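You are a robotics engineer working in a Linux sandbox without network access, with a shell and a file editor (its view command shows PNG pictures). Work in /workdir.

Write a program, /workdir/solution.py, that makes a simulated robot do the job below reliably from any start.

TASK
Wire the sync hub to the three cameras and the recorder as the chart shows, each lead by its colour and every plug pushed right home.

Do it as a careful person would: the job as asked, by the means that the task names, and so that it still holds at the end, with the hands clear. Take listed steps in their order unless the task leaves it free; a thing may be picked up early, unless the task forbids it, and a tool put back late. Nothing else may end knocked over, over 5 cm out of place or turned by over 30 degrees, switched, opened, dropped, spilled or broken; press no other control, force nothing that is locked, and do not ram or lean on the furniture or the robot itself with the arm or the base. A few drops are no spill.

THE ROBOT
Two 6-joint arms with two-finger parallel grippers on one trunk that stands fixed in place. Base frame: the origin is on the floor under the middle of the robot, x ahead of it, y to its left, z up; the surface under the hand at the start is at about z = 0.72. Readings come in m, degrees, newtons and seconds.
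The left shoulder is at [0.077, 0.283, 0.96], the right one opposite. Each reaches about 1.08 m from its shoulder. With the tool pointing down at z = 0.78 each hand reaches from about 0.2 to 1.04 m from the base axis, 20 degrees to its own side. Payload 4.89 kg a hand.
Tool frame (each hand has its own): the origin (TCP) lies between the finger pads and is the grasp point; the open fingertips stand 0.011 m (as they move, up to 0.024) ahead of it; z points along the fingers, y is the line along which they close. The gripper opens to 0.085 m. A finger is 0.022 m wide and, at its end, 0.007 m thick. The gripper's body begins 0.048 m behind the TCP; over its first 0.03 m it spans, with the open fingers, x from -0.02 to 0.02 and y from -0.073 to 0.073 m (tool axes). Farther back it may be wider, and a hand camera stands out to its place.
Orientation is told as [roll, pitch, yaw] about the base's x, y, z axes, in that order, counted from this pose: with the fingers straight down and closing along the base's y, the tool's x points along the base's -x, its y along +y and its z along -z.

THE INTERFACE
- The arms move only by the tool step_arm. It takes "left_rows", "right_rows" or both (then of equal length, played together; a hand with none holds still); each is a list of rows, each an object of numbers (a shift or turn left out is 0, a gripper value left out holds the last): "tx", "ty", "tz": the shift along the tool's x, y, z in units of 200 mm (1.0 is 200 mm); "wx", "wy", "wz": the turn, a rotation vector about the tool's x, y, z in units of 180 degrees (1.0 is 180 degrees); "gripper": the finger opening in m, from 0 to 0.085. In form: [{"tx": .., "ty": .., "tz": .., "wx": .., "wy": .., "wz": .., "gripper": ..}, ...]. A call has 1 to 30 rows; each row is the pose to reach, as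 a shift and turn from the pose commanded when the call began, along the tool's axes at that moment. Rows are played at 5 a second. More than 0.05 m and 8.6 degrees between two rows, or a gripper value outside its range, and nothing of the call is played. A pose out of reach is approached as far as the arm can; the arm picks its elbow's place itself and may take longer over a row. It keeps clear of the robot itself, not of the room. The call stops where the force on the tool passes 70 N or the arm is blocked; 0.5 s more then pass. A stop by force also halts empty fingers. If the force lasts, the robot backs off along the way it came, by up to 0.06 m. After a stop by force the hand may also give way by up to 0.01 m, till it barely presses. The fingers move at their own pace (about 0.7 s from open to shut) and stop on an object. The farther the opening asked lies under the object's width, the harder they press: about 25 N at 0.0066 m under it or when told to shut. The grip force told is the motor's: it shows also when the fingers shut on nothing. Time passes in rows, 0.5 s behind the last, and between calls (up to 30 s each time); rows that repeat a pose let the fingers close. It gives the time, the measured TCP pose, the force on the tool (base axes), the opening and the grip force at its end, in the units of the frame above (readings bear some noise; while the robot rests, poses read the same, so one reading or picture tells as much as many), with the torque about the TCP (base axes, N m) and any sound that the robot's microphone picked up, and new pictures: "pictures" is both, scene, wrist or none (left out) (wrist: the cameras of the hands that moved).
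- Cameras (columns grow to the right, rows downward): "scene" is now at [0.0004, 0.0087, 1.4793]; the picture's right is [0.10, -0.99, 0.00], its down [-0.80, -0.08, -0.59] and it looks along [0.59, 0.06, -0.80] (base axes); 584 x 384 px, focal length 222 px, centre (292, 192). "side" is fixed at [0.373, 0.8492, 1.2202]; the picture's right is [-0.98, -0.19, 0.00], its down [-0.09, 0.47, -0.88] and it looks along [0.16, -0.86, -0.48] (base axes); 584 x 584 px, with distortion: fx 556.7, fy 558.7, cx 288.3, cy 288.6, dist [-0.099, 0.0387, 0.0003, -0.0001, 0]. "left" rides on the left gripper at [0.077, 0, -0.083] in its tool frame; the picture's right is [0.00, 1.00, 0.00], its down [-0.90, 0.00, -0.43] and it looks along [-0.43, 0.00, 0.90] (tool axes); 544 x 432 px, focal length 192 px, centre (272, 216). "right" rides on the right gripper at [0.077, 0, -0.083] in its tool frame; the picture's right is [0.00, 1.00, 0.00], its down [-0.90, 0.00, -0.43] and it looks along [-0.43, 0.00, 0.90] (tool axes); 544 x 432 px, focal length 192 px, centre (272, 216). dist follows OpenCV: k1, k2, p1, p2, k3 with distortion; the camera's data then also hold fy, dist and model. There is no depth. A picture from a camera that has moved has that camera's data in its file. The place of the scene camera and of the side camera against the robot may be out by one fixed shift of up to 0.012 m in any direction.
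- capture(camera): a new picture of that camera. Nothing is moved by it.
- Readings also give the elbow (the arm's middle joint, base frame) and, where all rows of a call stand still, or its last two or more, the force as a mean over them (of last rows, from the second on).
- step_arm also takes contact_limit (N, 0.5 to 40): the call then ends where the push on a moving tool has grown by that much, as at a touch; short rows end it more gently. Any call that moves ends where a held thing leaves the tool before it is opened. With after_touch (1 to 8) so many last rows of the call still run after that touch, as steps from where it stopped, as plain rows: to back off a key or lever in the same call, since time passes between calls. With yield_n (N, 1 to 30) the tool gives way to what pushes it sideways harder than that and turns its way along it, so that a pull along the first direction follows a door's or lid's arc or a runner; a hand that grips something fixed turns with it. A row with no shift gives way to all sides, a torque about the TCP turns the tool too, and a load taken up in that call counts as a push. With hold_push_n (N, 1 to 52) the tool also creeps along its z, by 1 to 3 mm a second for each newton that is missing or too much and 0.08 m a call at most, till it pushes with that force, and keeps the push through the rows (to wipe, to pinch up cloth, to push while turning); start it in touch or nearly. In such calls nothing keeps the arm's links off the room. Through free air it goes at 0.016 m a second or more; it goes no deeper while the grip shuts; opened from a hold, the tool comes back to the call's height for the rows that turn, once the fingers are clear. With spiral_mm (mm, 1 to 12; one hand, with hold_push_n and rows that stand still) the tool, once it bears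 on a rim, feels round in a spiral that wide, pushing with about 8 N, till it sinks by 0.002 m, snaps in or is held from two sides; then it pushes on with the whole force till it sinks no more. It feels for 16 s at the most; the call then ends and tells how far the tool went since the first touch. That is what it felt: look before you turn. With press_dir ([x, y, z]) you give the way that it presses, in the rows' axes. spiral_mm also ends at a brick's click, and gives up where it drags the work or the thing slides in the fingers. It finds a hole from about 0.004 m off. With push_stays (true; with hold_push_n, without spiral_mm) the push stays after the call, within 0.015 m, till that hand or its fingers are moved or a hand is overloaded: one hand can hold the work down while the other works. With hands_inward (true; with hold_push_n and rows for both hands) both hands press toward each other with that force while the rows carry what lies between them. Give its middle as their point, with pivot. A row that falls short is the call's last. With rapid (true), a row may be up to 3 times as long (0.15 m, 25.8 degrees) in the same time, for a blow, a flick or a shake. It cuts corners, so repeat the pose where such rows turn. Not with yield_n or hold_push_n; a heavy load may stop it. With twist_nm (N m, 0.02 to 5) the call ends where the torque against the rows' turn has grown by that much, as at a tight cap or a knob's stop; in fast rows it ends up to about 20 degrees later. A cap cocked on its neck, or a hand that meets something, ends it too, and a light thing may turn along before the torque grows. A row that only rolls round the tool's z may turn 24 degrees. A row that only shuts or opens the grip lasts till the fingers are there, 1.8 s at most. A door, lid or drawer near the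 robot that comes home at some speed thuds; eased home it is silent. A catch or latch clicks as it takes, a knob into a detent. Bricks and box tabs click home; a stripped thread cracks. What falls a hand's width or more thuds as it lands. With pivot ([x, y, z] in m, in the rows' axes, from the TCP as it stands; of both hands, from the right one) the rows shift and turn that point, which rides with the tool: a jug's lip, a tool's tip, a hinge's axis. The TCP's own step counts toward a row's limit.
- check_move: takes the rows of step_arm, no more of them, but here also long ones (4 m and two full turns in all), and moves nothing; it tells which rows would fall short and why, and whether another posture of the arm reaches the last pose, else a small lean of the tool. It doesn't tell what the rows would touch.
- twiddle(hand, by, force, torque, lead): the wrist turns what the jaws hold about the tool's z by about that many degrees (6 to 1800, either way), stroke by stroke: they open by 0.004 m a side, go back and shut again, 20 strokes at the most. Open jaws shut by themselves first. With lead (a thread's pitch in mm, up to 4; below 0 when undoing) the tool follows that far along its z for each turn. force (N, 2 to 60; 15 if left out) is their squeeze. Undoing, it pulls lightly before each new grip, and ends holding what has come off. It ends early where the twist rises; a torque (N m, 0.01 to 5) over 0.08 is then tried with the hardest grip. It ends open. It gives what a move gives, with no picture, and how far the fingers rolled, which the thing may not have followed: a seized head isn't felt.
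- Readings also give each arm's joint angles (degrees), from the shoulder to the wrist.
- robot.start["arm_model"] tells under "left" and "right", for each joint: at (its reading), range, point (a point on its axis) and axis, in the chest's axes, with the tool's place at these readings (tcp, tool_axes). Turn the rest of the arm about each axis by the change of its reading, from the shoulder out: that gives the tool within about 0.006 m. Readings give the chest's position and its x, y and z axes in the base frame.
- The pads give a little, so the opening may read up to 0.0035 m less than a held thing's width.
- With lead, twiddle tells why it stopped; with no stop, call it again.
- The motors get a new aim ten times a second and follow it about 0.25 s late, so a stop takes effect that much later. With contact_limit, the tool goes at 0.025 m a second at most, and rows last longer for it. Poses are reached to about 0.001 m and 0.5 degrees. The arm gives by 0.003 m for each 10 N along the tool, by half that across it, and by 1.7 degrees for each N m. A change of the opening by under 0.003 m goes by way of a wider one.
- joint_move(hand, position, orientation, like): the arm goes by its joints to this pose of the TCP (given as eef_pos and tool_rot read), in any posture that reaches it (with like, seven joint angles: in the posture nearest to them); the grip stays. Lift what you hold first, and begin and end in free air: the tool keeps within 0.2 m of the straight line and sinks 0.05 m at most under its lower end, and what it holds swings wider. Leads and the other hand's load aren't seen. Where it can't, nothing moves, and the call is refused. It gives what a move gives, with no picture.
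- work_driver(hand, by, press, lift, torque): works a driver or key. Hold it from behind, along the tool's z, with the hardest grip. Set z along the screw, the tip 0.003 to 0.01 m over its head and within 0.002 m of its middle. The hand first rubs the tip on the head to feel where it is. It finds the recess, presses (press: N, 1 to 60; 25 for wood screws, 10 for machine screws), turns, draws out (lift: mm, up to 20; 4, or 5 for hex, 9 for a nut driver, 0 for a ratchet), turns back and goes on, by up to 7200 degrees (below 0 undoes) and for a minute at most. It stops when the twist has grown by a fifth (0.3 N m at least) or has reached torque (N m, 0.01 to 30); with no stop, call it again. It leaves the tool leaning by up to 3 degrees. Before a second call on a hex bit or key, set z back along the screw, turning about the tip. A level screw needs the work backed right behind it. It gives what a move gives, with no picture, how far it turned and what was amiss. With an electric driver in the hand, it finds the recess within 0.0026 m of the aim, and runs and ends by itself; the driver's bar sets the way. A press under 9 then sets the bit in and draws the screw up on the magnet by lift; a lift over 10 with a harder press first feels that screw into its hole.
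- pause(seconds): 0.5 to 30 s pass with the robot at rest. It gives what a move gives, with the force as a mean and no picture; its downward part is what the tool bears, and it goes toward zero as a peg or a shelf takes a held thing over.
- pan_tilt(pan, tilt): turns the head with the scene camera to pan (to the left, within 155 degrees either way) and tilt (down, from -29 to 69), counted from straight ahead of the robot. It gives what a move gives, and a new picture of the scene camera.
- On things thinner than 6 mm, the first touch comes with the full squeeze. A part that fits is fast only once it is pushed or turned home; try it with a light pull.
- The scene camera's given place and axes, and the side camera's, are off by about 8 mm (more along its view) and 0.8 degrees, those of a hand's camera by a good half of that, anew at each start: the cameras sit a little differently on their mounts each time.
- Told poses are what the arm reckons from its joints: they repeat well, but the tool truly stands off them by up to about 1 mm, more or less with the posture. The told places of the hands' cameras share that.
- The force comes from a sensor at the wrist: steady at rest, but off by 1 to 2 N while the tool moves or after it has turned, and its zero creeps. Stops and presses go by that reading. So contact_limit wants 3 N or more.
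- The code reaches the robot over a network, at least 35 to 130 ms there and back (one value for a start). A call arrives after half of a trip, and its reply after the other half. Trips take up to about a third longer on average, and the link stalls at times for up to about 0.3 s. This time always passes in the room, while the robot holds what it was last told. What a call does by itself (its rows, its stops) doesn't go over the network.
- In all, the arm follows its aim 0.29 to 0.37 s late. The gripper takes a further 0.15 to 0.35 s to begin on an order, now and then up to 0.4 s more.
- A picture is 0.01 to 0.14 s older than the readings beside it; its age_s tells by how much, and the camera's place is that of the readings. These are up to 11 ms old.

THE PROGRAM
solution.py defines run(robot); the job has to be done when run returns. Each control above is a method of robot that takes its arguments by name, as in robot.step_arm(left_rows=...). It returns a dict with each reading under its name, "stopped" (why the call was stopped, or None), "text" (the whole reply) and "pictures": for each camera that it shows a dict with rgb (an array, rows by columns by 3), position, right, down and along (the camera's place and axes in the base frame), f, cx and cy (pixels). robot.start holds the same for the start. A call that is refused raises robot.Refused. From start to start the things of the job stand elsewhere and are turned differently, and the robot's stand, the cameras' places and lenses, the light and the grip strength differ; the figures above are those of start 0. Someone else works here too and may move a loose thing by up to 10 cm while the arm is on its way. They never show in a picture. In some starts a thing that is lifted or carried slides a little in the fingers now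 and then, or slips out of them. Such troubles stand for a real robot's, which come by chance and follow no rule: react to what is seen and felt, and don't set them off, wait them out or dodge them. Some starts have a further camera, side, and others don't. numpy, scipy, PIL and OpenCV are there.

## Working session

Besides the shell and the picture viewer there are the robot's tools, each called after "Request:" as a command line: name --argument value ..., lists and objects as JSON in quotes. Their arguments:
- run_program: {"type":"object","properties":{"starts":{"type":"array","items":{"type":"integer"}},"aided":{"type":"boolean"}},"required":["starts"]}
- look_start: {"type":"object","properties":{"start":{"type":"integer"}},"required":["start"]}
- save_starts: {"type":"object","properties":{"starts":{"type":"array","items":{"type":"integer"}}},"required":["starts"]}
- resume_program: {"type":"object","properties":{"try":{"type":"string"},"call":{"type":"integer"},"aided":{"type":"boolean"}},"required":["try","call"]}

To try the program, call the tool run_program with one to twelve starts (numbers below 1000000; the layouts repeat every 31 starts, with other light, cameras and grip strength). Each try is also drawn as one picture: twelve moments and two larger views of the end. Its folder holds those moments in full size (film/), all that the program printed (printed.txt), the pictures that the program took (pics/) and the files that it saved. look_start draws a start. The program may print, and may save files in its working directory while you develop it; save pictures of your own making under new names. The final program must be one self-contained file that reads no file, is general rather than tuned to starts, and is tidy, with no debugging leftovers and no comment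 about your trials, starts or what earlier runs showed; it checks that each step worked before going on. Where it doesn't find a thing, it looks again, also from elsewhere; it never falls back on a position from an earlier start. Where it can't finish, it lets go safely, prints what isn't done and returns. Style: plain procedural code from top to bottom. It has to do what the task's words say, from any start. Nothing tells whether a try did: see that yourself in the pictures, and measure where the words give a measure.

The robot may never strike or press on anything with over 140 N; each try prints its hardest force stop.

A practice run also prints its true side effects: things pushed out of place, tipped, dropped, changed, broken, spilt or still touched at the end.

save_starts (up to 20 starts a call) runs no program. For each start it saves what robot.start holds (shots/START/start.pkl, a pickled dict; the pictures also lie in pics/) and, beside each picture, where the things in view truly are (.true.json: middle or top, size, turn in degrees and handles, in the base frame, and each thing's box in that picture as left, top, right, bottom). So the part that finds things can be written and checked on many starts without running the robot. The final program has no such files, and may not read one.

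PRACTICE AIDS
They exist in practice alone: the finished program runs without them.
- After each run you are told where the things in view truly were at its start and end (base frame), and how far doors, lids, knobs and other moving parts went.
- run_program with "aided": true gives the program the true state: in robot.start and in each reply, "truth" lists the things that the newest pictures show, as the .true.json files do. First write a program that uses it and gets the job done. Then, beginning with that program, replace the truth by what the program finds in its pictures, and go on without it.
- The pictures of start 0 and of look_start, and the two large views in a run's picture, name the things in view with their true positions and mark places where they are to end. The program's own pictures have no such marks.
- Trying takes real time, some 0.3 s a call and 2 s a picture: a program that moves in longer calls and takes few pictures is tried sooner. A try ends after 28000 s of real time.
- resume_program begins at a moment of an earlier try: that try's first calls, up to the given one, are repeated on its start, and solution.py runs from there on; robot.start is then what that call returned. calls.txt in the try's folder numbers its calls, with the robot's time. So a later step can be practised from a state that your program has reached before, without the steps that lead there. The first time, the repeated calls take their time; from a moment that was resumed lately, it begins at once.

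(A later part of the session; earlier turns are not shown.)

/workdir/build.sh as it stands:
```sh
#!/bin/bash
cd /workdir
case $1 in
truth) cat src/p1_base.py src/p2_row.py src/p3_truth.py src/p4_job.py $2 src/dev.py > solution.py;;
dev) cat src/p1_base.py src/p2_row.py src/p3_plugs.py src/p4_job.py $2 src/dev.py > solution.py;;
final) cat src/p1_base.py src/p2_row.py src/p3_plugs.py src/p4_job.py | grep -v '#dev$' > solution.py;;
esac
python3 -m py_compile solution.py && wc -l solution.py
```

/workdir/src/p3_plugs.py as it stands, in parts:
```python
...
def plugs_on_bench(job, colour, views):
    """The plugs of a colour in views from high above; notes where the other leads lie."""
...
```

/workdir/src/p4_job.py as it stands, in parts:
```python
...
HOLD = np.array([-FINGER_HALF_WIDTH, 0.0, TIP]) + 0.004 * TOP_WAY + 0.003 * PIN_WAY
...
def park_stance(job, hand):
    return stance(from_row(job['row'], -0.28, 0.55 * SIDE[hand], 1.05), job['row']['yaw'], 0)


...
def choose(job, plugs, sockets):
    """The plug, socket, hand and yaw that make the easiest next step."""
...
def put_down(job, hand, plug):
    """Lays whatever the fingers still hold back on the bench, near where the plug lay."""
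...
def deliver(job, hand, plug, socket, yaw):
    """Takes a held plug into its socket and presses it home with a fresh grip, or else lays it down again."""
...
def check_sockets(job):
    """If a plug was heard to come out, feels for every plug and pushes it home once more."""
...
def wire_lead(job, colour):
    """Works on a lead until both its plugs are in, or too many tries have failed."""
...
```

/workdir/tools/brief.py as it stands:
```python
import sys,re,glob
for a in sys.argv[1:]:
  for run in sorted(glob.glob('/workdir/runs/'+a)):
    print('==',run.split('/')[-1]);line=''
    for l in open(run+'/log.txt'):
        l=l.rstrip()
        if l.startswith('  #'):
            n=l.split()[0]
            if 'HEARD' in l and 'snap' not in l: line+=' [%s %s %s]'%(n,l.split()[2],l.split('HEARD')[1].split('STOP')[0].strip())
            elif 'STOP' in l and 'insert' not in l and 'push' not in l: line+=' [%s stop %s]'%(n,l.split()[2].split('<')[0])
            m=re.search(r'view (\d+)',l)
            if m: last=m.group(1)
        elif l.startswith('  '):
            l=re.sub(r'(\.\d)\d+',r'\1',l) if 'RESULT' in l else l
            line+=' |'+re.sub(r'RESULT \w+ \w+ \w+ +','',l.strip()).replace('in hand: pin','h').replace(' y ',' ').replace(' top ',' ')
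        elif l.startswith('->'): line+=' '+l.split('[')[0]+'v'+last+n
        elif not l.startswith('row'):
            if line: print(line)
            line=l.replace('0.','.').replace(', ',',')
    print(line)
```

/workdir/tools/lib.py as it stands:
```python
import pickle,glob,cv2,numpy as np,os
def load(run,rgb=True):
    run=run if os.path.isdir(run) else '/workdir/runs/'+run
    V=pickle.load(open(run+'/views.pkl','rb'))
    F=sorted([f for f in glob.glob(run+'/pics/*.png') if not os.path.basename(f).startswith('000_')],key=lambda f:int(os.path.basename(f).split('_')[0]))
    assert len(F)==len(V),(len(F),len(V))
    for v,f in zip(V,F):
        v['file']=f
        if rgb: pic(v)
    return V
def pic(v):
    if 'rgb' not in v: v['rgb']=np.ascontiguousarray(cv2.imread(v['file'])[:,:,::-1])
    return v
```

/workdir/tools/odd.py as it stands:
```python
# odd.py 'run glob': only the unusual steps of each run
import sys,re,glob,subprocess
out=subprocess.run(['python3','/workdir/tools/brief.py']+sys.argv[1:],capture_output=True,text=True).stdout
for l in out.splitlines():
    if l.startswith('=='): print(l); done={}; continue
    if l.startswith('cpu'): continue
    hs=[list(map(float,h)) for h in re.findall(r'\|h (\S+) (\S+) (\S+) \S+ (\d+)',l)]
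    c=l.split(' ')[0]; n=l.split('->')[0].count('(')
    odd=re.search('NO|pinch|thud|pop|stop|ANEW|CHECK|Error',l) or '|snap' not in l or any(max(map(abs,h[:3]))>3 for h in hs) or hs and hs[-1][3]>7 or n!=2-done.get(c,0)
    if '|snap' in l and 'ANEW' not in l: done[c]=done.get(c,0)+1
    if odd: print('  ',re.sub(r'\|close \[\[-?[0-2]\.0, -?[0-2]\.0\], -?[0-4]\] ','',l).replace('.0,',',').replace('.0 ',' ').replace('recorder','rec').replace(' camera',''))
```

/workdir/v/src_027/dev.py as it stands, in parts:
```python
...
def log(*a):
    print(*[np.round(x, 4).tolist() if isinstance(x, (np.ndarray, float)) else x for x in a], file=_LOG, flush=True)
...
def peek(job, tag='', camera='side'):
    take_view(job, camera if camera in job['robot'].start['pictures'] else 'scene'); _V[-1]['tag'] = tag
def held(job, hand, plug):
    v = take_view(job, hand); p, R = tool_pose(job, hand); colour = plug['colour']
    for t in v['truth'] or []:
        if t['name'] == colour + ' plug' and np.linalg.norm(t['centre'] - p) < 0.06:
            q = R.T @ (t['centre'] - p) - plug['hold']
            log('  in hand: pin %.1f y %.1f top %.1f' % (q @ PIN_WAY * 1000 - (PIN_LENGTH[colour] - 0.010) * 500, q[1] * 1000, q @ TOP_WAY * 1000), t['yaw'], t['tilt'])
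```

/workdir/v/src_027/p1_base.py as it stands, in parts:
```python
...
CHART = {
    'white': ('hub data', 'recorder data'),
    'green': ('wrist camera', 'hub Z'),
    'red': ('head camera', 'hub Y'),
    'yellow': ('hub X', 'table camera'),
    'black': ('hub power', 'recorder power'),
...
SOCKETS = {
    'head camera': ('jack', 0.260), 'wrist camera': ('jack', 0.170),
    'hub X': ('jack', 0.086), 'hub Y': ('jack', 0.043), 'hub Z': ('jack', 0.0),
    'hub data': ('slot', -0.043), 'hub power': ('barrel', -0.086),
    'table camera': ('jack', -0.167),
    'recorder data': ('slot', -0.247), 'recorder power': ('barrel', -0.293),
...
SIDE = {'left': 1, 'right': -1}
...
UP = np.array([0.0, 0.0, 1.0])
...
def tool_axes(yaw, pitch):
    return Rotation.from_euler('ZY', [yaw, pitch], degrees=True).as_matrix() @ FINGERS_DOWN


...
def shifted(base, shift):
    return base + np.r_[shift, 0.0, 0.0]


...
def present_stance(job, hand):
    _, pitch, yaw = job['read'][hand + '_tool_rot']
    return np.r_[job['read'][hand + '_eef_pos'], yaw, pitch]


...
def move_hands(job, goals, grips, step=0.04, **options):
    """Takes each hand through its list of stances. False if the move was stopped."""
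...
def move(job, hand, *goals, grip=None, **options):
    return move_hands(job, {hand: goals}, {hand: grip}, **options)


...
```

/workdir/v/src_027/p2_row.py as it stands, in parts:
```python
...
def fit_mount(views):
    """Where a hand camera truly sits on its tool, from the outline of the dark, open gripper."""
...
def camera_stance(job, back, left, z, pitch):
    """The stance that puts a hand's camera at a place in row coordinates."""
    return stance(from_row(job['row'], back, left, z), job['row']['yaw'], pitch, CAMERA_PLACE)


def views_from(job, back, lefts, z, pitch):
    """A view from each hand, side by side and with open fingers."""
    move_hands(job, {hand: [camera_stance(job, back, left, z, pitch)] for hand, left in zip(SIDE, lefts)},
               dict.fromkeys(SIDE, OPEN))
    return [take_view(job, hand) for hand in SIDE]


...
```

```bash
cd /workdir && cat > src/x.py <<'EOF'

def old_view(job, name, goal=None):
    import json
    from PIL import Image
    base = '/workdir/runs/028_start149/pics/' + name
    d = json.load(open(base + '.json'))
    view = {'camera': name[4:], 'rgb': np.asarray(Image.open(base + '.png').convert('RGB')), 'f': d['f'], 'centre': np.array([d['cx'], d['cy']]) - 0.5}
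    if goal is not None:
        place, axes = goal[:3], tool_axes(*goal[3:]); mount = job['mounts'][name[4:]]
        view.update(place=place + axes @ mount['place'], axes=axes @ mount['axes'], tool=(place, axes))
    return view

def run(robot):
    job = {'robot': robot, 'read': robot.start, 'heard': '', 'mounts': {}, 'plugged': {'hub data': 0.0, 'recorder data': 0.0}, 'failed': [],
           'row': {'origin': np.array([0.767, 0.05, 0.0]), 'yaw': 0.0}}
    job['mounts'] = {'left': fit_mount([old_view(job, '004_left'), old_view(job, '008_left')]), 'right': fit_mount([old_view(job, '005_right'), old_view(job, '009_right')])}
    if robot.start['left_grip_width'] < 0.02:
        views = [old_view(job, n, camera_stance(job, -0.25, l, 1.1, 5)) for n, l in (('051_left', 0.2), ('052_right', -0.2))]
        plugs = plugs_on_bench(job, 'green', views)
        plug, socket, hand, yaw = choose(job, plugs[:2], list(CHART['green']))
        log('resumed', plug, socket, hand, yaw)
        global lay_out
        keep, lay_out = lay_out, lambda *a: True
        deliver(job, 'left', dict(plug, hold=HOLD, wide=False), 'wrist camera', -30.0)
        lay_out = keep
    else:
        job['plugged']['wrist camera'] = -30.0
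    for colour in 2 * list(CHART):
        wire_lead(job, colour)
        check_sockets(job)
    views_from(job, -0.22, (0.17, -0.17), 0.95, -45)  #dev
    move_hands(job, {hand: [park_stance(job, hand)] for hand in SIDE}, {})
    peek(job, 'end')  #dev
    missing = [socket for socket in SOCKETS if socket not in job['plugged']]
    print('Not plugged in: ' + ', '.join(missing) if missing else 'All five leads are plugged in.')
EOF
./build.sh dev src/x.py
```

```text
1010 solution.py
```

Request:
resume_program --try "028_start149" --call 78 --aided true

```text
start 149: the program ran to its end; ended at 544 s after 225 calls; force stops 0; side effects: none; picture: runs/029_start149/film.png
truly, at the start (base frame, m): red sync lead middle [0.473, 0.028, 0.723]; red plug middle [0.501, 0.275, 0.727], turned -6.0 degrees; red plug middle [0.446, -0.22, 0.727], turned 174.0 degrees; white sync lead middle [0.567, -0.026, 0.723]; white plug middle [0.544, 0.219, 0.727], turned 6.0 degrees; white plug middle [0.592, -0.271, 0.727], turned -174.0 degrees; yellow sync lead middle [0.65, 0.122, 0.724]; yellow plug middle [0.703, 0.363, 0.727], turned -11.0 degrees; yellow plug middle [0.593, -0.119, 0.727], turned 170.0 degrees; black sync lead middle [0.626, 0.053, 0.723]; black plug middle [0.625, 0.299, 0.727], turned 1.0 degrees; black plug middle [0.631, -0.194, 0.727], turned 178.0 degrees; green sync lead middle [0.676, 0.022, 0.724]; green plug middle [0.645, 0.267, 0.727], turned 11.0 degrees; green plug middle [0.659, -0.225, 0.727], turned 172.0 degrees; yellow pattern block middle [0.511, 0.447, 0.732], turned -86.0 degrees
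truly, at the end (base frame, m): red sync lead middle [0.807, 0.173, 0.839]; red plug middle [0.767, 0.31, 0.775], turned 59.0 degrees; red plug middle [0.767, 0.093, 0.775], turned -180.0 degrees; white sync lead middle [0.811, -0.073, 0.788]; white plug middle [0.767, 0.007, 0.778], turned 0.0 degrees; white plug middle [0.767, -0.197, 0.777], turned 180.0 degrees; yellow sync lead middle [0.837, 0.015, 0.836]; yellow plug middle [0.767, 0.136, 0.775], turned 1.0 degrees; yellow plug middle [0.767, -0.117, 0.775], turned 120.0 degrees; black sync lead middle [0.789, -0.113, 0.799]; black plug middle [0.767, -0.036, 0.777], turned -1.0 degrees; black plug middle [0.767, -0.243, 0.777], turned 121.0 degrees; green sync lead middle [0.823, 0.106, 0.803]; green plug middle [0.767, 0.05, 0.775], turned -180.0 degrees; green plug middle [0.767, 0.22, 0.775], turned 60.0 degrees; white pattern block middle [0.511, 0.575, 0.732], turned -90.0 degrees
All five leads are plugged in.
```

```bash
cd /workdir && head -50 runs/029_start149/log.txt | cut -c1-200; python3 tools/odd.py '029*'
```

```text
resumed {'colour': 'green', 'centre': array([ 0.66161967, -0.22012855,  0.7275    ]), 'angle': np.float64(-95.58018502374313), 'dbg': (np.float32(0.9226995), np.float32(0.93864), np.float32(0.0), 1.0,
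  #1 t149 carry<insert l [750.7, 229.4, 819.3] [-0.4, -35.4, -30.1] F[4.2, -3.2, 1.4] w15.4  
  #2 view 0 left cable_by<clear_socket
  #3 view 1 left held<insert
  in hand: pin 0.8 y -1.1 top 0.6 60.0 7
  #4 view 2 scene peek<insert
  #5 t151 insert<deliver l [750.5, 229.4, 808.4] [0.2, -35.2, -29.9] F[0.9, -0.1, 1.5] w15.4  STOP row 6 (left hand): the force on the tool changed by as much as was asked; the c
  #6 t159 push_down<insert l [750.3, 229.7, 792.6] [0.4, -41.0, -29.3] F[0.1, 0.1, 1.6] w14.7 HEARD snap STOP row 5 (left hand): it sank and bears again, or is held from two sides; the comm
  RESULT green wrist camera snap [-0.29, 0.2257, -0.9961]
  #7 t161 push_down<insert l [749.9, 230.2, 791.8] [0.6, -41.8, -29.6] F[-5.3, 0.3, 18.9] w15.4  
  #8 t163 set_grip<deliver l [749.8, 230.3, 791.8] [0.6, -41.9, -29.5] F[0.8, -0.5, 0.4] w28.2  
  #9 t164 deliver l [751.7, 228.1, 803.6] [-0.4, -34.0, -29.8] F[0.8, -0.1, -0.3] w28.2  
  #10 t165 deliver l [750.3, 230.1, 794.3] [0.3, -34.9, -30.2] F[-0.7, -0.3, 0.8] w28.2  
  #11 t166 set_grip<deliver l [750.2, 230.1, 794.2] [0.3, -34.9, -30.2] F[-0.9, -0.5, 0.9] w15.4  
  #12 t168 push_down<press_home l [751.1, 230.0, 793.6] [0.2, -33.9, -30.2] F[-6.4, 0.2, 19.5] w14.7  
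  #13 t170 set_grip<let_go l [751.0, 230.0, 793.6] [0.2, -34.1, -30.2] F[-0.4, 0.2, 0.6] w28.2  
  #14 t173 let_go<press_home l [652.3, 257.4, 915.5] [0.1, -33.0, -30.1] F[0.0, -0.1, -0.4] w28.2  
  #15 t176 views_from<survey l [586.7, 250.5, 1012.1] [0.0, 5.0, -0.1] F[-2.0, 1.1, -0.3] w85.1 r [586.1, -150.0, 1011.0] [0.1, 5.1, -0.1] F[-3.8, 0.4, -2.3] w85.1  
  #16 view 3 left views_from<survey
  #17 view 4 right views_from<survey
  #18 view 5 scene peek<wire_lead
green [([-0.35, 0.02], -165)]
-> hub Z left 0.0 L
  #19 t180 plug_in<wire_lead l [446.9, 80.0, 800.2] [0.0, 25.2, 15.0] F[-2.8, 1.6, -1.1] w85.1 r [487.5, -500.2, 1050.6] [0.0, -0.2, 0.1] F[-3.7, 0.6, -1.6] w85.1  
  #20 view 6 left plug_in<wire_lead
  #21 t181 grasp<plug_in l [428.6, 75.2, 786.1] [0.1, 54.9, 13.6] F[-4.4, 2.9, -1.9] w85.1  
  #22 view 7 left grasp<plug_in
  close [[-1.0, -0.0], 0]
  #23 t183 grasp<plug_in l [427.4, 75.6, 766.6] [0.1, 55.2, 13.1] F[-4.5, 2.8, -1.7] w25.0  
  #24 t184 grasp<plug_in l [427.9, 75.5, 746.7] [0.0, 54.7, 12.9] F[0.3, -0.2, 0.1] w25.0  
  #25 t186 set_grip<grasp l [427.9, 75.5, 746.6] [0.0, 54.7, 12.9] F[0.2, -0.3, -0.1] w14.7  
  #26 view 8 left held<plug_in
  in hand: pin 0.4 y -0.2 top 0.6 -83.0 90
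  #27 t190 carry<raise_loop l [534.0, 55.1, 942.2] [-0.1, -21.2, 2.0] F[4.2, -1.8, 1.3] w14.7  
  #28 t193 carry<raise_loop l [714.3, 50.2, 851.8] [0.1, -15.1, 0.1] F[3.4, -1.9, 1.5] w14.7  
  #29 t195 carry<insert l [748.0, 50.3, 819.0] [0.0, -34.9, 0.0] F[4.6, -2.3, 1.7] w14.7  
  #30 view 9 left cable_by<clear_socket
  #31 view 10 left held<insert
  in hand: pin 0.8 y -0.3 top 0.1 -180.0 1
  #32 view 11 scene peek<insert
  #33 t198 insert<deliver l [748.6, 49.9, 803.0] [0.0, -34.9, 0.0] F[1.6, -0.5, -2.3] w14.7  STOP row 7 (left hand): the force on the tool changed by as much as was asked; the c
  #34 t210 push_down<insert l [747.7, 50.1, 792.0] [0.0, -37.7, 0.3] F[1.0, -0.9, 1.6] w14.7 HEARD snap STOP row 5 (left hand): it sank and bears again, or is held from two sides; the comm
  RESULT green hub Z snap [-0.1897, 0.1, -2.1745]
  #35 t212 push_down<insert l [747.8, 50.0, 791.5] [-0.1, -38.7, 0.5] F[-2.3, 2.4, 19.1] w14.7  
  #36 t213 set_grip<deliver l [747.7, 50.0, 791.5] [-0.2, -38.7, 0.5] F[0.3, 0.1, 0.5] w28.2  
  #37 t214 deliver<plug_in l [748.0, 50.0, 802.8] [0.1, -34.0, -0.1] F[0.2, -0.6, -0.4] w28.2  
  #38 t215 deliver<plug_in l [748.7, 50.0, 794.1] [0.1, -35.0, -0.1] F[-0.3, 0.1, 0.3] w28.2  
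  #39 t217 set_grip<deliver l [748.8, 50.2, 794.2] [0.2, -35.0, -0.1] F[-0.1, 1.6, 0.5] w15.4  
  #40 t218 push_down<press_home l [749.5, 50.0, 793.9] [-0.1, -33.9, 0.2] F[-3.2, 3.1, 19.3] w14.7  
  #41 t220 set_grip<let_go l [749.4, 50.0, 793.9] [-0.1, -34.0, 0.2] F[-0.1, 0.9, 0.3] w28.2  
== 029_start149
   resumed {'colour': 'green','centre': array([ .66161967,-.22012855, .7275    ]),'angle': np.float64(-95.58018502374313),'dbg': (np.float32(.9226995),np.float32(.93864),np.float32(.0),1,np.float32(.0)),'plainness': np.float32(1.2134955)} wrist left -3 |h 0.8 -1.1 0.6 60 7 |snap [-0.2, 0.2, -0.9]
   green [([-.35,.02],-165)] -> hub Z left 0 Lv5#18 |h 0.4 -0.2 0.6 -83 90 |h 0.8 -0.3 0.1 -180 1 |snap [-0.1, 0.1, -2.1]
```

Request:
resume_program --try "028_start149" --call 148 --aided true

```text
start 149: the program ran to its end; ended at 711 s after 210 calls; force stops 0; side effects: none; picture: runs/030_start149/film.png
truly, at the start (base frame, m): red sync lead middle [0.473, 0.028, 0.723]; red plug middle [0.501, 0.275, 0.727], turned -6.0 degrees; red plug middle [0.446, -0.22, 0.727], turned 174.0 degrees; white sync lead middle [0.567, -0.026, 0.723]; white plug middle [0.544, 0.219, 0.727], turned 6.0 degrees; white plug middle [0.592, -0.271, 0.727], turned -174.0 degrees; yellow sync lead middle [0.65, 0.122, 0.724]; yellow plug middle [0.703, 0.363, 0.727], turned -11.0 degrees; yellow plug middle [0.593, -0.119, 0.727], turned 170.0 degrees; black sync lead middle [0.626, 0.053, 0.723]; black plug middle [0.625, 0.299, 0.727], turned 1.0 degrees; black plug middle [0.631, -0.194, 0.727], turned 178.0 degrees; green sync lead middle [0.676, 0.022, 0.724]; green plug middle [0.645, 0.267, 0.727], turned 11.0 degrees; green plug middle [0.659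, -0.225, 0.727], turned 172.0 degrees; yellow pattern block middle [0.511, 0.447, 0.732], turned -86.0 degrees
truly, at the end (base frame, m): red sync lead middle [0.824, 0.176, 0.806]; red plug middle [0.767, 0.31, 0.775], turned 60.0 degrees; red plug middle [0.767, 0.093, 0.775], turned -180.0 degrees; white sync lead middle [0.811, -0.073, 0.788]; white plug middle [0.767, 0.007, 0.778], turned 0.0 degrees; white plug middle [0.767, -0.197, 0.777], turned 180.0 degrees; yellow sync lead middle [0.836, 0.018, 0.834]; yellow plug middle [0.767, 0.136, 0.775], turned 0.0 degrees; yellow plug middle [0.767, -0.117, 0.775], turned 120.0 degrees; black sync lead middle [0.789, -0.112, 0.798]; black plug middle [0.767, -0.036, 0.777], turned 0.0 degrees; black plug middle [0.767, -0.243, 0.777], turned 121.0 degrees; green sync lead middle [0.817, 0.148, 0.758]; green plug middle [0.782, 0.262, 0.77], turned -20.0 degrees; green plug middle [0.767, 0.05, 0.775], turned 90.0 degrees; white pattern block middle [0.511, 0.575, 0.732], turned -90.0 degrees
All five leads are plugged in.
```

```bash
cd /workdir && head -64 runs/030_start149/log.txt | cut -c1-170; grep -n HEARD runs/030_start149/log.txt | cut -c1-60
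```

```text
  #1 t354 views_from<survey l [586.3, 249.9, 1011.6] [0.2, 5.1, -0.2] F[-1.6, 0.7, -1.1] w85.1 r [586.6, -149.7, 1010.5] [0.0, 4.7, -0.2] F[-3.4, 0.4, -1.4] w85.1  
  #2 view 0 left views_from<survey
  #3 view 1 right views_from<survey
  #4 view 2 scene peek<wire_lead
green [([-0.27, 0.1], 83)]
-> hub Z left 0.0 L
  #5 t359 plug_in<wire_lead l [494.9, 112.5, 800.8] [0.0, 25.0, -96.7] F[-0.9, 0.4, -0.9] w85.1 r [488.3, -500.6, 1050.7] [-0.2, 0.5, 0.3] F[-3.4, 0.9, -1.6] w85.1  
  #6 view 3 left plug_in<wire_lead
  #7 t361 grasp<plug_in l [495.6, 134.3, 786.1] [-0.1, 54.8, -96.5] F[-1.2, 0.2, -1.9] w85.1  
  #8 view 4 left grasp<plug_in
  close [[0.0, 2.0], -1]
  #9 t363 grasp<plug_in l [495.1, 135.7, 766.6] [0.0, 55.0, -96.9] F[-1.1, 0.4, -1.7] w25.0  
  #10 t364 grasp<plug_in l [495.4, 135.8, 746.1] [0.0, 55.0, -96.9] F[0.0, 0.2, 0.2] w25.0  
  #11 t366 set_grip<grasp l [495.4, 135.6, 746.4] [0.0, 55.1, -97.4] F[0.4, 0.2, 1.1] w15.4  
  #12 view 5 left held<plug_in
  in hand: pin -1.0 y -0.7 top 1.2 -8.0 89
  #13 t370 carry<raise_loop l [532.4, 65.7, 922.5] [0.0, -10.1, -26.9] F[0.4, -0.2, 1.3] w15.4  
  #14 t374 carry<raise_loop l [715.1, 50.3, 852.0] [-0.1, -15.0, 0.3] F[0.0, 0.5, 1.7] w14.7  
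  #15 t376 carry<insert l [747.8, 49.9, 818.3] [0.0, -35.0, -0.1] F[0.7, -0.1, 2.0] w14.7  
  #16 view 6 left cable_by<clear_socket
  #17 view 7 left held<insert
  in hand: pin 1.9 y 0.1 top 0.4 90.0 2
  #18 view 8 scene peek<insert
  #19 t378 insert<deliver l [749.4, 50.1, 808.1] [0.0, -35.4, -0.1] F[2.1, 0.1, 0.6] w14.7  STOP row 6 (left hand): the force on the tool changed by as much as was asked;
  #20 t383 push_down<insert l [748.6, 50.1, 794.0] [0.0, -38.0, 0.2] F[1.6, -0.1, 1.5] w14.7 HEARD snap STOP row 5 (left hand): it sank and bears again, or is held from t
  RESULT green hub Z snap [0.2, 0.1, 0.5588]
  #21 t385 push_down<insert l [748.4, 50.0, 793.4] [-0.1, -39.0, 0.3] F[-2.6, 2.2, 19.3] w14.7  
  #22 t387 set_grip<deliver l [748.4, 50.1, 793.4] [-0.1, -39.0, 0.4] F[0.7, -0.6, -0.1] w28.2  
  #23 t388 deliver<plug_in l [749.0, 50.1, 803.0] [0.3, -33.8, -0.5] F[0.4, 0.5, 0.0] w28.2  
  #24 t389 deliver<plug_in l [747.7, 49.8, 793.6] [-0.4, -34.9, 0.4] F[0.3, -0.7, 0.2] w28.2  
  #25 t390 set_grip<deliver l [747.8, 50.0, 793.3] [-0.3, -34.9, 0.4] F[-0.2, 0.8, 0.5] w14.7  
  #26 t392 push_down<press_home l [748.3, 50.1, 792.6] [-0.4, -33.9, 0.6] F[-6.2, 2.4, 19.0] w15.4  
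  #27 t394 set_grip<let_go l [748.2, 50.1, 792.6] [-0.4, -34.0, 0.6] F[-0.1, -0.3, -0.1] w28.2  
  #28 t396 let_go<press_home l [641.7, 49.3, 913.9] [0.1, -33.0, 0.3] F[0.0, -0.2, -0.6] w28.2  
  #29 t399 views_from<survey l [586.6, 249.3, 1012.1] [0.2, 5.2, 0.1] F[-2.1, 0.0, -1.3] w85.1 r [586.0, -149.8, 1010.7] [0.0, 5.0, 0.2] F[-3.5, 0.5, -1.5] w85.1  
  #30 view 9 left views_from<survey
  #31 view 10 right views_from<survey
  #32 view 11 scene peek<wire_lead
red [([-0.32, -0.27], -97), ([-0.27, 0.22], 83)]
-> head camera left -30.0 L
  #33 t404 plug_in<wire_lead l [497.7, 237.9, 800.2] [0.2, 25.0, -97.0] F[-1.3, -0.5, -1.8] w85.1 r [486.3, -499.9, 1050.4] [-0.2, -0.2, -0.4] F[-3.5, 0.4, -1.5] w85.1  
  #34 view 12 left plug_in<wire_lead
  #35 t406 grasp<plug_in l [498.8, 256.4, 786.6] [-0.1, 54.8, -97.3] F[-1.2, -0.4, -2.4] w85.1  
  #36 view 13 left grasp<plug_in
  close [[-0.0, 1.0], 0]
  #37 t408 grasp<plug_in l [497.9, 257.5, 766.0] [0.4, 55.2, -96.7] F[-1.7, 0.5, -2.4] w25.0  
  #38 t410 grasp<plug_in l [498.0, 257.4, 746.7] [-0.4, 55.2, -97.4] F[0.3, -0.5, 0.0] w24.3  
  #39 t411 set_grip<grasp l [498.0, 257.3, 746.7] [-0.4, 55.1, -97.4] F[-0.1, -0.7, 0.8] w14.7  
  #40 view 14 left held<plug_in
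  in hand: pin -0.8 y -0.1 top 0.5 -7.0 90
  #41 t415 carry<lay_out l [437.1, 130.1, 1187.6] [0.0, -35.1, -97.5] F[0.0, -1.7, 1.7] w14.7  
  #42 view 15 scene peek<lay_out
  #43 t420 carry<lay_out l [347.0, 229.0, 1185.8] [-0.1, -34.9, -90.0] F[0.7, -2.0, 1.9] w14.7  
  #44 view 16 scene peek<lay_out
  #45 t425 carry<lay_out l [710.4, 310.9, 877.1] [-0.3, -35.2, -35.7] F[1.0, -1.3, 2.4] w14.7  
  #46 t428 carry<insert l [750.4, 319.1, 819.0] [0.2, -35.1, -30.1] F[0.9, -1.4, 2.0] w14.7  
  #47 view 17 left cable_by<clear_socket
  #48 view 18 left held<insert
  in hand: pin 0.4 y -0.5 top -0.1 60.0 1
  #49 view 19 scene peek<insert
  #50 t430 insert<deliver l [750.7, 319.7, 802.2] [0.3, -35.3, -30.1] F[0.6, 0.3, -2.6] w14.7  STOP row 7 (left hand): the force on the tool changed by as much as was ask
  #51 t442 push_down<insert l [749.8, 321.7, 788.6] [-1.6, -39.2, -30.5] F[0.2, -0.5, 1.7] w15.4 HEARD snap STOP row 5 (left hand): it sank and bears again, or is held fr
  RESULT red head camera snap [-0.5233, 2.0717, -5.0061]
  #52 t444 push_down<insert l [749.5, 321.8, 788.4] [-1.2, -39.9, -30.9] F[-2.9, -0.8, 18.4] w15.4  
25:  #20 t383 push_down<insert l [748.6, 50.1, 794.0] [0.0, 
62:  #51 t442 push_down<insert l [749.8, 321.7, 788.6] [-1.6
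96:  #79 t485 push_down<insert l [747.4, 93.3, 792.6] [-0.3,
133:  #110 t536 push_down<insert r [750.0, -127.2, 792.1] [-
167:  #138 t586 push_down<insert l [747.8, 136.5, 791.7] [0.
204:  #169 t644 push_down<insert r [749.5, -252.2, 791.9] [-
238:  #197 t691 push_down<insert r [747.4, -36.4, 794.6] [-0
```

```bash
cd /workdir && python3 tools/show.py 030_start149 2 1.3 0 9 2 11 && echo ok
```

```text
ok
```

View /workdir/v/a.png

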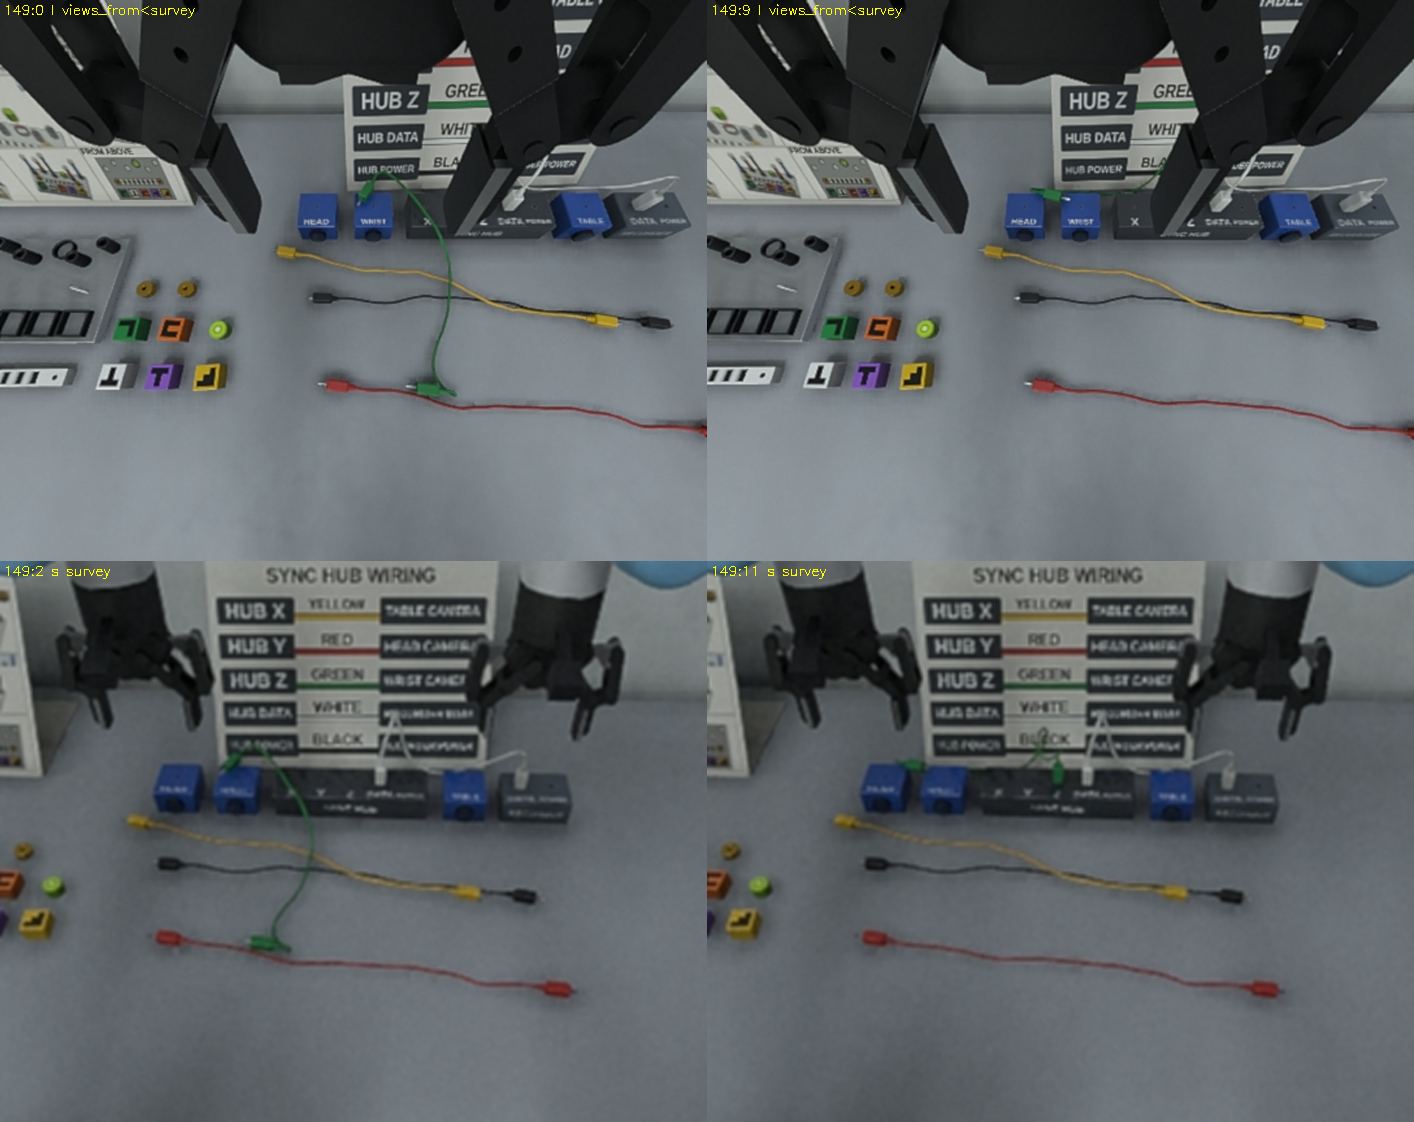

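```bash
cd /workdir && python3 - <<'EOF'
from PIL import Image
a=Image.open('runs/028_start149/pics/153_left.png').rotate(180).crop((200,110,400,330)).resize((600,660),Image.BICUBIC)
import glob
f=sorted(glob.glob('runs/030_start149/pics/*_left.png')); print(f[:24])
EOF
head -5 runs/030_start149/calls.txt; sed -n 144,152p runs/030_start149/calls.txt
```

```text
['runs/030_start149/pics/183_left.png', 'runs/030_start149/pics/188_left.png', 'runs/030_start149/pics/190_left.png', 'runs/030_start149/pics/194_left.png', 'runs/030_start149/pics/199_left.png', 'runs/030_start149/pics/200_left.png', 'runs/030_start149/pics/214_left.png', 'runs/030_start149/pics/218_left.png', 'runs/030_start149/pics/220_left.png', 'runs/030_start149/pics/224_left.png', 'runs/030_start149/pics/231_left.png', 'runs/030_start149/pics/232_left.png', 'runs/030_start149/pics/246_left.png', 'runs/030_start149/pics/250_left.png', 'runs/030_start149/pics/252_left.png', 'runs/030_start149/pics/256_left.png', 'runs/030_start149/pics/260_left.png', 'runs/030_start149/pics/261_left.png', 'runs/030_start149/pics/274_left.png', 'runs/030_start149/pics/305_left.png', 'runs/030_start149/pics/309_left.png', 'runs/030_start149/pics/311_left.png', 'runs/030_start149/pics/315_left.png', 'runs/030_start149/pics/319_left.png']
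1 4.2 s step_arm
2 4.2 s capture
3 8.6 s step_arm
4 8.7 s capture
5 8.7 s capture
144 342.6 s step_arm
145 344.0 s step_arm
146 345.8 s step_arm
147 347.9 s step_arm
148 350.7 s step_arm
149 354.2 s step_arm
150 354.2 s capture
151 354.3 s capture
152 355.1 s capture
```

```bash
cd /workdir && python3 - <<'EOF'
from PIL import Image
out=Image.new('RGB',(1200,660))
for i,f in enumerate(['runs/028_start149/pics/180_left.png','runs/030_start149/pics/183_left.png']):
    out.paste(Image.open(f).rotate(180).crop((200,110,400,330)).resize((600,660),Image.BICUBIC),(600*i,0))
out.save('v/a.png')
EOF
paste <(sed -n 78,148p runs/028_start149/calls.txt) <(sed -n 78,148p runs/030_start149/calls.txt) | awk '{printf "%s:%s/%s ", $1,$2,$6}'
```

```text
78:145.1/145.1 79:145.1/145.1 80:147.0/147.0 81:164.3/164.3 82:165.9/165.9 83:168.3/168.3 84:168.3/168.3 85:170.5/170.5 86:187.9/187.9 87:189.6/189.6 88:191.4/191.4 89:193.2/193.2 90:194.9/194.9 91:196.7/196.7 92:198.4/198.4 93:200.2/200.2 94:201.8/201.8 95:203.9/203.9 96:204.0/204.0 97:206.2/206.2 98:224.1/224.3 99:225.9/226.1 100:227.6/227.8 101:229.4/229.6 102:231.2/231.3 103:232.9/233.1 104:234.7/234.9 105:236.4/236.6 106:238.0/238.2 107:240.5/240.7 108:240.6/240.8 109:242.8/243.0 110:260.7/260.9 111:262.5/262.7 112:264.3/264.5 113:266.0/266.2 114:267.8/268.0 115:269.5/269.7 116:271.3/271.5 117:273.1/273.3 118:274.6/274.8 119:279.0/279.4 120:283.1/283.5 121:284.5/284.9 122:285.8/286.5 123:287.2/287.9 124:290.6/291.2 125:290.6/291.3 126:290.7/291.4 127:294.0/294.8 128:294.1/294.9 129:295.7/296.5 130:295.8/296.6 131:297.6/298.3 132:299.1/299.9 133:300.5/301.2 134:304.4/305.2 135:309.5/310.2 136:314.7/315.3 137:317.2/317.9 138:317.3/318.0 139:319.3/319.1 140:324.0/336.5 141:325.8/338.2 142:327.9/340.4 143:328.9/341.4 144:330.1/342.6 145:331.5/344.0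 146:333.2/345.8 147:335.0/347.9 148:337.8/350.7 
```

View /workdir/v/a.png

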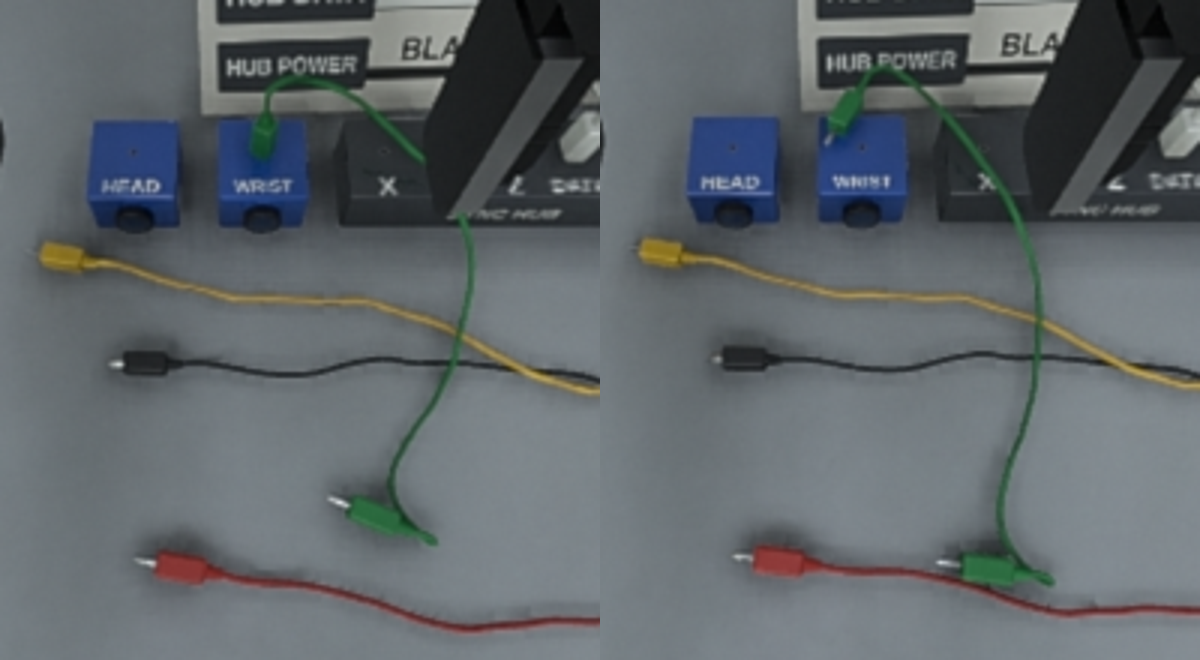

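```bash
cd /workdir && python3 - <<'EOF'
s=open('src/x.py').read()
a=s.index("        global lay_out"); b=s.index("    else:\n        job['plugged']['wrist")
s=s[:a]+"""        move(job, 'left', shifted(present_stance(job, 'left'), 0.03 * UP), step=0.01)
        held(job, 'left', dict(plug, hold=HOLD))
        put_down(job, 'left', plug)
"""+s[b:]
open('src/x.py','w').write(s)
EOF
./build.sh dev src/x.py
```

```text
1009 solution.py
```

Request:
resume_program --try "028_start149" --call 81 --aided true

```text
start 149: the program ran to its end; ended at 599 s after 252 calls; force stops 0; side effects: none; picture: runs/031_start149/film.png
truly, at the start (base frame, m): red sync lead middle [0.473, 0.028, 0.723]; red plug middle [0.501, 0.275, 0.727], turned -6.0 degrees; red plug middle [0.446, -0.22, 0.727], turned 174.0 degrees; white sync lead middle [0.567, -0.026, 0.723]; white plug middle [0.544, 0.219, 0.727], turned 6.0 degrees; white plug middle [0.592, -0.271, 0.727], turned -174.0 degrees; yellow sync lead middle [0.65, 0.122, 0.724]; yellow plug middle [0.703, 0.363, 0.727], turned -11.0 degrees; yellow plug middle [0.593, -0.119, 0.727], turned 170.0 degrees; black sync lead middle [0.626, 0.053, 0.723]; black plug middle [0.625, 0.299, 0.727], turned 1.0 degrees; black plug middle [0.631, -0.194, 0.727], turned 178.0 degrees; green sync lead middle [0.676, 0.022, 0.724]; green plug middle [0.645, 0.267, 0.727], turned 11.0 degrees; green plug middle [0.659, -0.225, 0.727], turned 172.0 degrees; yellow pattern block middle [0.511, 0.447, 0.732], turned -86.0 degrees
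truly, at the end (base frame, m): red sync lead middle [0.805, 0.172, 0.819]; red plug middle [0.767, 0.31, 0.775], turned 60.0 degrees; red plug middle [0.767, 0.093, 0.775], turned -180.0 degrees; white sync lead middle [0.811, -0.073, 0.788]; white plug middle [0.767, 0.007, 0.778], turned 0.0 degrees; white plug middle [0.767, -0.197, 0.777], turned 180.0 degrees; yellow sync lead middle [0.836, 0.019, 0.834]; yellow plug middle [0.767, 0.136, 0.775], turned 0.0 degrees; yellow plug middle [0.767, -0.117, 0.775], turned 120.0 degrees; black sync lead middle [0.789, -0.111, 0.799]; black plug middle [0.767, -0.036, 0.777], turned 0.0 degrees; black plug middle [0.767, -0.243, 0.777], turned 121.0 degrees; green sync lead middle [0.814, 0.099, 0.799]; green plug middle [0.767, 0.05, 0.775], turned 90.0 degrees; green plug middle [0.767, 0.22, 0.775], turned 60.0 degrees; white pattern block middle [0.511, 0.575, 0.732], turned -90.0 degrees
All five leads are plugged in.
```

```bash
cd /workdir && head -32 runs/031_start149/log.txt | cut -c1-170; python3 tools/brief.py '031*' | cut -c1-200 | tail -9
```

```text
resumed {'colour': 'green', 'centre': array([ 0.66161967, -0.22012855,  0.7275    ]), 'angle': np.float64(-95.58018502374313), 'dbg': (np.float32(0.9226995), np.float32(0
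  #1 t167  l [750.8, 236.1, 831.8] [0.1, -34.9, -29.8] F[0.2, 0.2, -0.3] w15.4  
  #2 view 0 left held
  in hand: pin 0.2 y -0.9 top 2.1 60.0 25
  #3 t172 put_down l [664.9, -63.4, 897.5] [0.2, -8.3, 4.4] F[-1.1, 1.3, -0.7] w14.7  
  #4 t176 put_down l [618.4, -223.5, 771.9] [-0.2, 55.4, 84.2] F[-5.2, 3.1, -0.4] w15.4  
  #5 t178 put_down l [618.8, -223.5, 751.6] [-0.1, 54.8, 84.2] F[0.4, 0.3, 1.1] w15.4  STOP row 4 (left hand): the force on the tool changed by as much as was asked; the 
  #6 t179 set_grip<put_down l [618.7, -223.5, 751.5] [-0.1, 54.8, 84.2] F[0.4, 0.4, 0.0] w30.1  
  #7 t180 put_down l [589.0, -223.4, 851.1] [0.2, 54.9, 84.7] F[0.1, 0.1, -0.9] w30.1  
  #8 t184 views_from<survey l [587.3, 250.0, 1011.6] [-0.2, 5.0, -0.3] F[3.4, -2.2, -0.1] w84.8 r [586.7, -149.8, 1011.1] [-0.1, 4.9, -0.1] F[-2.8, 0.2, -1.6] w85.1  
  #9 view 1 left views_from<survey
  #10 view 2 right views_from<survey
  #11 view 3 scene peek<wire_lead
green [([-0.14, -0.29], -89), ([-0.34, -0.0], 179)]
-> wrist camera left -30.0 R
  #12 t189 plug_in<wire_lead l [623.2, -205.7, 798.6] [0.1, 24.7, 91.2] F[1.8, -0.3, 0.5] w84.8 r [487.4, -500.4, 1049.4] [0.1, 0.1, 0.1] F[-3.9, 1.0, -1.3] w85.1  
  #13 view 4 left plug_in<wire_lead
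  #14 t191 grasp<plug_in l [621.4, -226.0, 786.7] [0.1, 54.8, 91.9] F[0.4, 0.8, 0.2] w84.8  
  #15 view 5 left grasp<plug_in
  close [[-1.0, -1.0], 0]
  #16 t193 grasp<plug_in l [620.8, -227.1, 765.9] [0.2, 55.3, 91.6] F[0.1, 0.3, -0.2] w25.0  
  #17 t194 grasp<plug_in l [621.0, -227.2, 746.2] [-0.4, 55.0, 91.0] F[0.4, -0.3, 0.4] w25.0  
  #18 t196 set_grip<grasp l [621.1, -227.1, 746.2] [-0.4, 55.0, 91.0] F[0.2, 0.0, 0.3] w14.7  
  #19 view 6 left held<plug_in
  in hand: pin -0.2 y 0.6 top 2.5 -179.0 80
  #20 t200 carry<lay_out l [516.9, 3.8, 1186.9] [-0.1, -35.1, 91.1] F[5.3, -1.6, 0.6] w14.7  
  #21 view 7 scene peek<lay_out
  #22 t202 carry<lay_out l [587.3, 4.4, 1199.9] [-0.1, -35.2, 91.1] F[5.1, -2.1, 0.4] w14.7  
  #23 t206 carry<lay_out l [347.2, 138.3, 1186.4] [-0.1, -35.1, -34.9] F[5.2, -3.3, 0.6] w15.4  
  #24 view 8 scene peek<lay_out
  #25 t210 carry<lay_out l [506.8, 177.6, 1086.2] [-0.1, -35.3, -65.9] F[4.1, -3.6, 1.1] w15.4  
  #26 t213 carry<lay_out l [709.4, 221.0, 875.7] [-0.1, -34.7, -36.1] F[5.0, -3.4, 1.2] w15.4  
green [([-.14,-.29],-89),([-.34,-.0],179)] -> wrist camera left -30.0 Rv3#11 |close [[-1.0, -1.0], 0] |h -0.2 0.6 2.5 -179.0 80 |h -0.1 -0.4 3.5 61.0 9 |NOSNAP rock 5 -10.4 |snap [2.5, -0.3, -0.4]
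green [([-.4,.07],-171)] -> hub Z left 0.0 Lv14#45 |close [[-1.0, -0.0], 0] |h 0.2 -0.3 0.5 97.0 90 |h 0.5 -0.4 0.7 89.0 0 |snap [-1.4, -1.0, -3.6]
red [([-.32,-.26],-101),([-.27,.22],86)] -> head camera left -30.0 Lv23#73 |close [[-0.0, 1.0], 0] |h -0.5 0.1 0.5 -4.0 90 |h -0.0 -0.6 0.8 60.0 1 |snap [-0.3, 0.7, -3.1]
red [([-.36,.18],178)] -> hub Y left 0.0 Lv34#104 |close [[-0.0, -0.0], 0] |h 0.2 -0.2 0.7 114.0 90 |h 0.9 -0.2 0.6 180.0 3 |snap [-0.9, 0.1, -0.7]
yellow [([-.06,.31],77),([-.17,-.17],-100)] -> table camera right 30.0 Rv43#132 |close [[-0.0, -1.0], 0] |h -0.4 0.1 0.5 171.0 90 |h 0.3 -0.5 -0.0 120.0 5 |snap [-0.0, 0.2, -0.1]
yellow [([-.32,.02],153)] -> hub X left 0.0 Lv54#163 |close [[-1.0, 0.0], 0] |h 1.0 -0.1 0.4 -172.0 90 |h 1.0 0.0 0.5 0.0 1 |snap [-1.1, 0.4, -1.1]
black [([-.14,.25],84),([-.13,-.24],-86)] -> recorder power right 30.0 Rv63#191 |close [[-0.0, -0.0], -3] |h 1.6 -0.7 0.2 180.0 90 |h 1.0 -0.3 -0.3 120.0 0 |snap [-0.9, -0.8, 0.4]
black [([-.34,-.13],168)] -> hub power right 0.0 Lv74#223 |close [[-0.0, -0.0], 0] |h 0.8 -0.3 0.5 51.0 90 |h 1.6 0.4 -0.4 0.0 1 |snap [-1.8, 0.1, -1.0]
cpu 8.7817
```

```bash
cd /workdir && ./build.sh final && awk 'length>120' solution.py; grep -nE "\b(log|peek|held)\(|dbg|#dev|truth|pickle|open\(" solution.py; python3 - <<'EOF'
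import ast,re
src=open('/workdir/solution.py').read()
t=ast.parse(src)
names=[]
for n in t.body:
    if isinstance(n,ast.FunctionDef): names.append(n.name)
    elif isinstance(n,ast.Assign):
        for x in ast.walk(n.targets[0]):
            if isinstance(x,ast.Name): names.append(x.id)
print('unused', [n for n in names if len(re.findall(r'\b'+n+r'\b',src))<2])
for f in ast.walk(t):
    if isinstance(f,ast.FunctionDef):
        st={x.id for x in ast.walk(f) if isinstance(x,ast.Name) and isinstance(x.ctx,ast.Store)}|{a.arg for a in f.args.args}
        ld={x.id for x in ast.walk(f) if isinstance(x,ast.Name) and isinstance(x.ctx,ast.Load)}
        if st-ld-{'_'}: print(f.name, st-ld-{'_'})
print([m.start() for m in re.finditer(r'\n\n\n\n',src)])
for m in re.finditer(r'\n+# -----',src): print(repr(m.group(0)), src[m.end():m.end()+90].split('\n')[0][-25:])
EOF
```

```text
898 solution.py
232:    soft = cv2.GaussianBlur(np.log(image + 10), (0, 0), 2.0)
unused ['run']
[]
'\n\n\n# -----' ------------------ moving
'\n\n\n# -----' ----------------- cameras
'\n\n\n# -----' ------ the row of devices
'\n\n\n# -----' ----------- finding plugs
'\n\n\n# -----' ---------- handling plugs
'\n\n\n# -----' ----------------- the job
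```

```bash
cd /workdir && cp solution.py v/solution_032.py && rm -rf v/src_032 && cp -r src v/src_032
```

```text
(no output)
```

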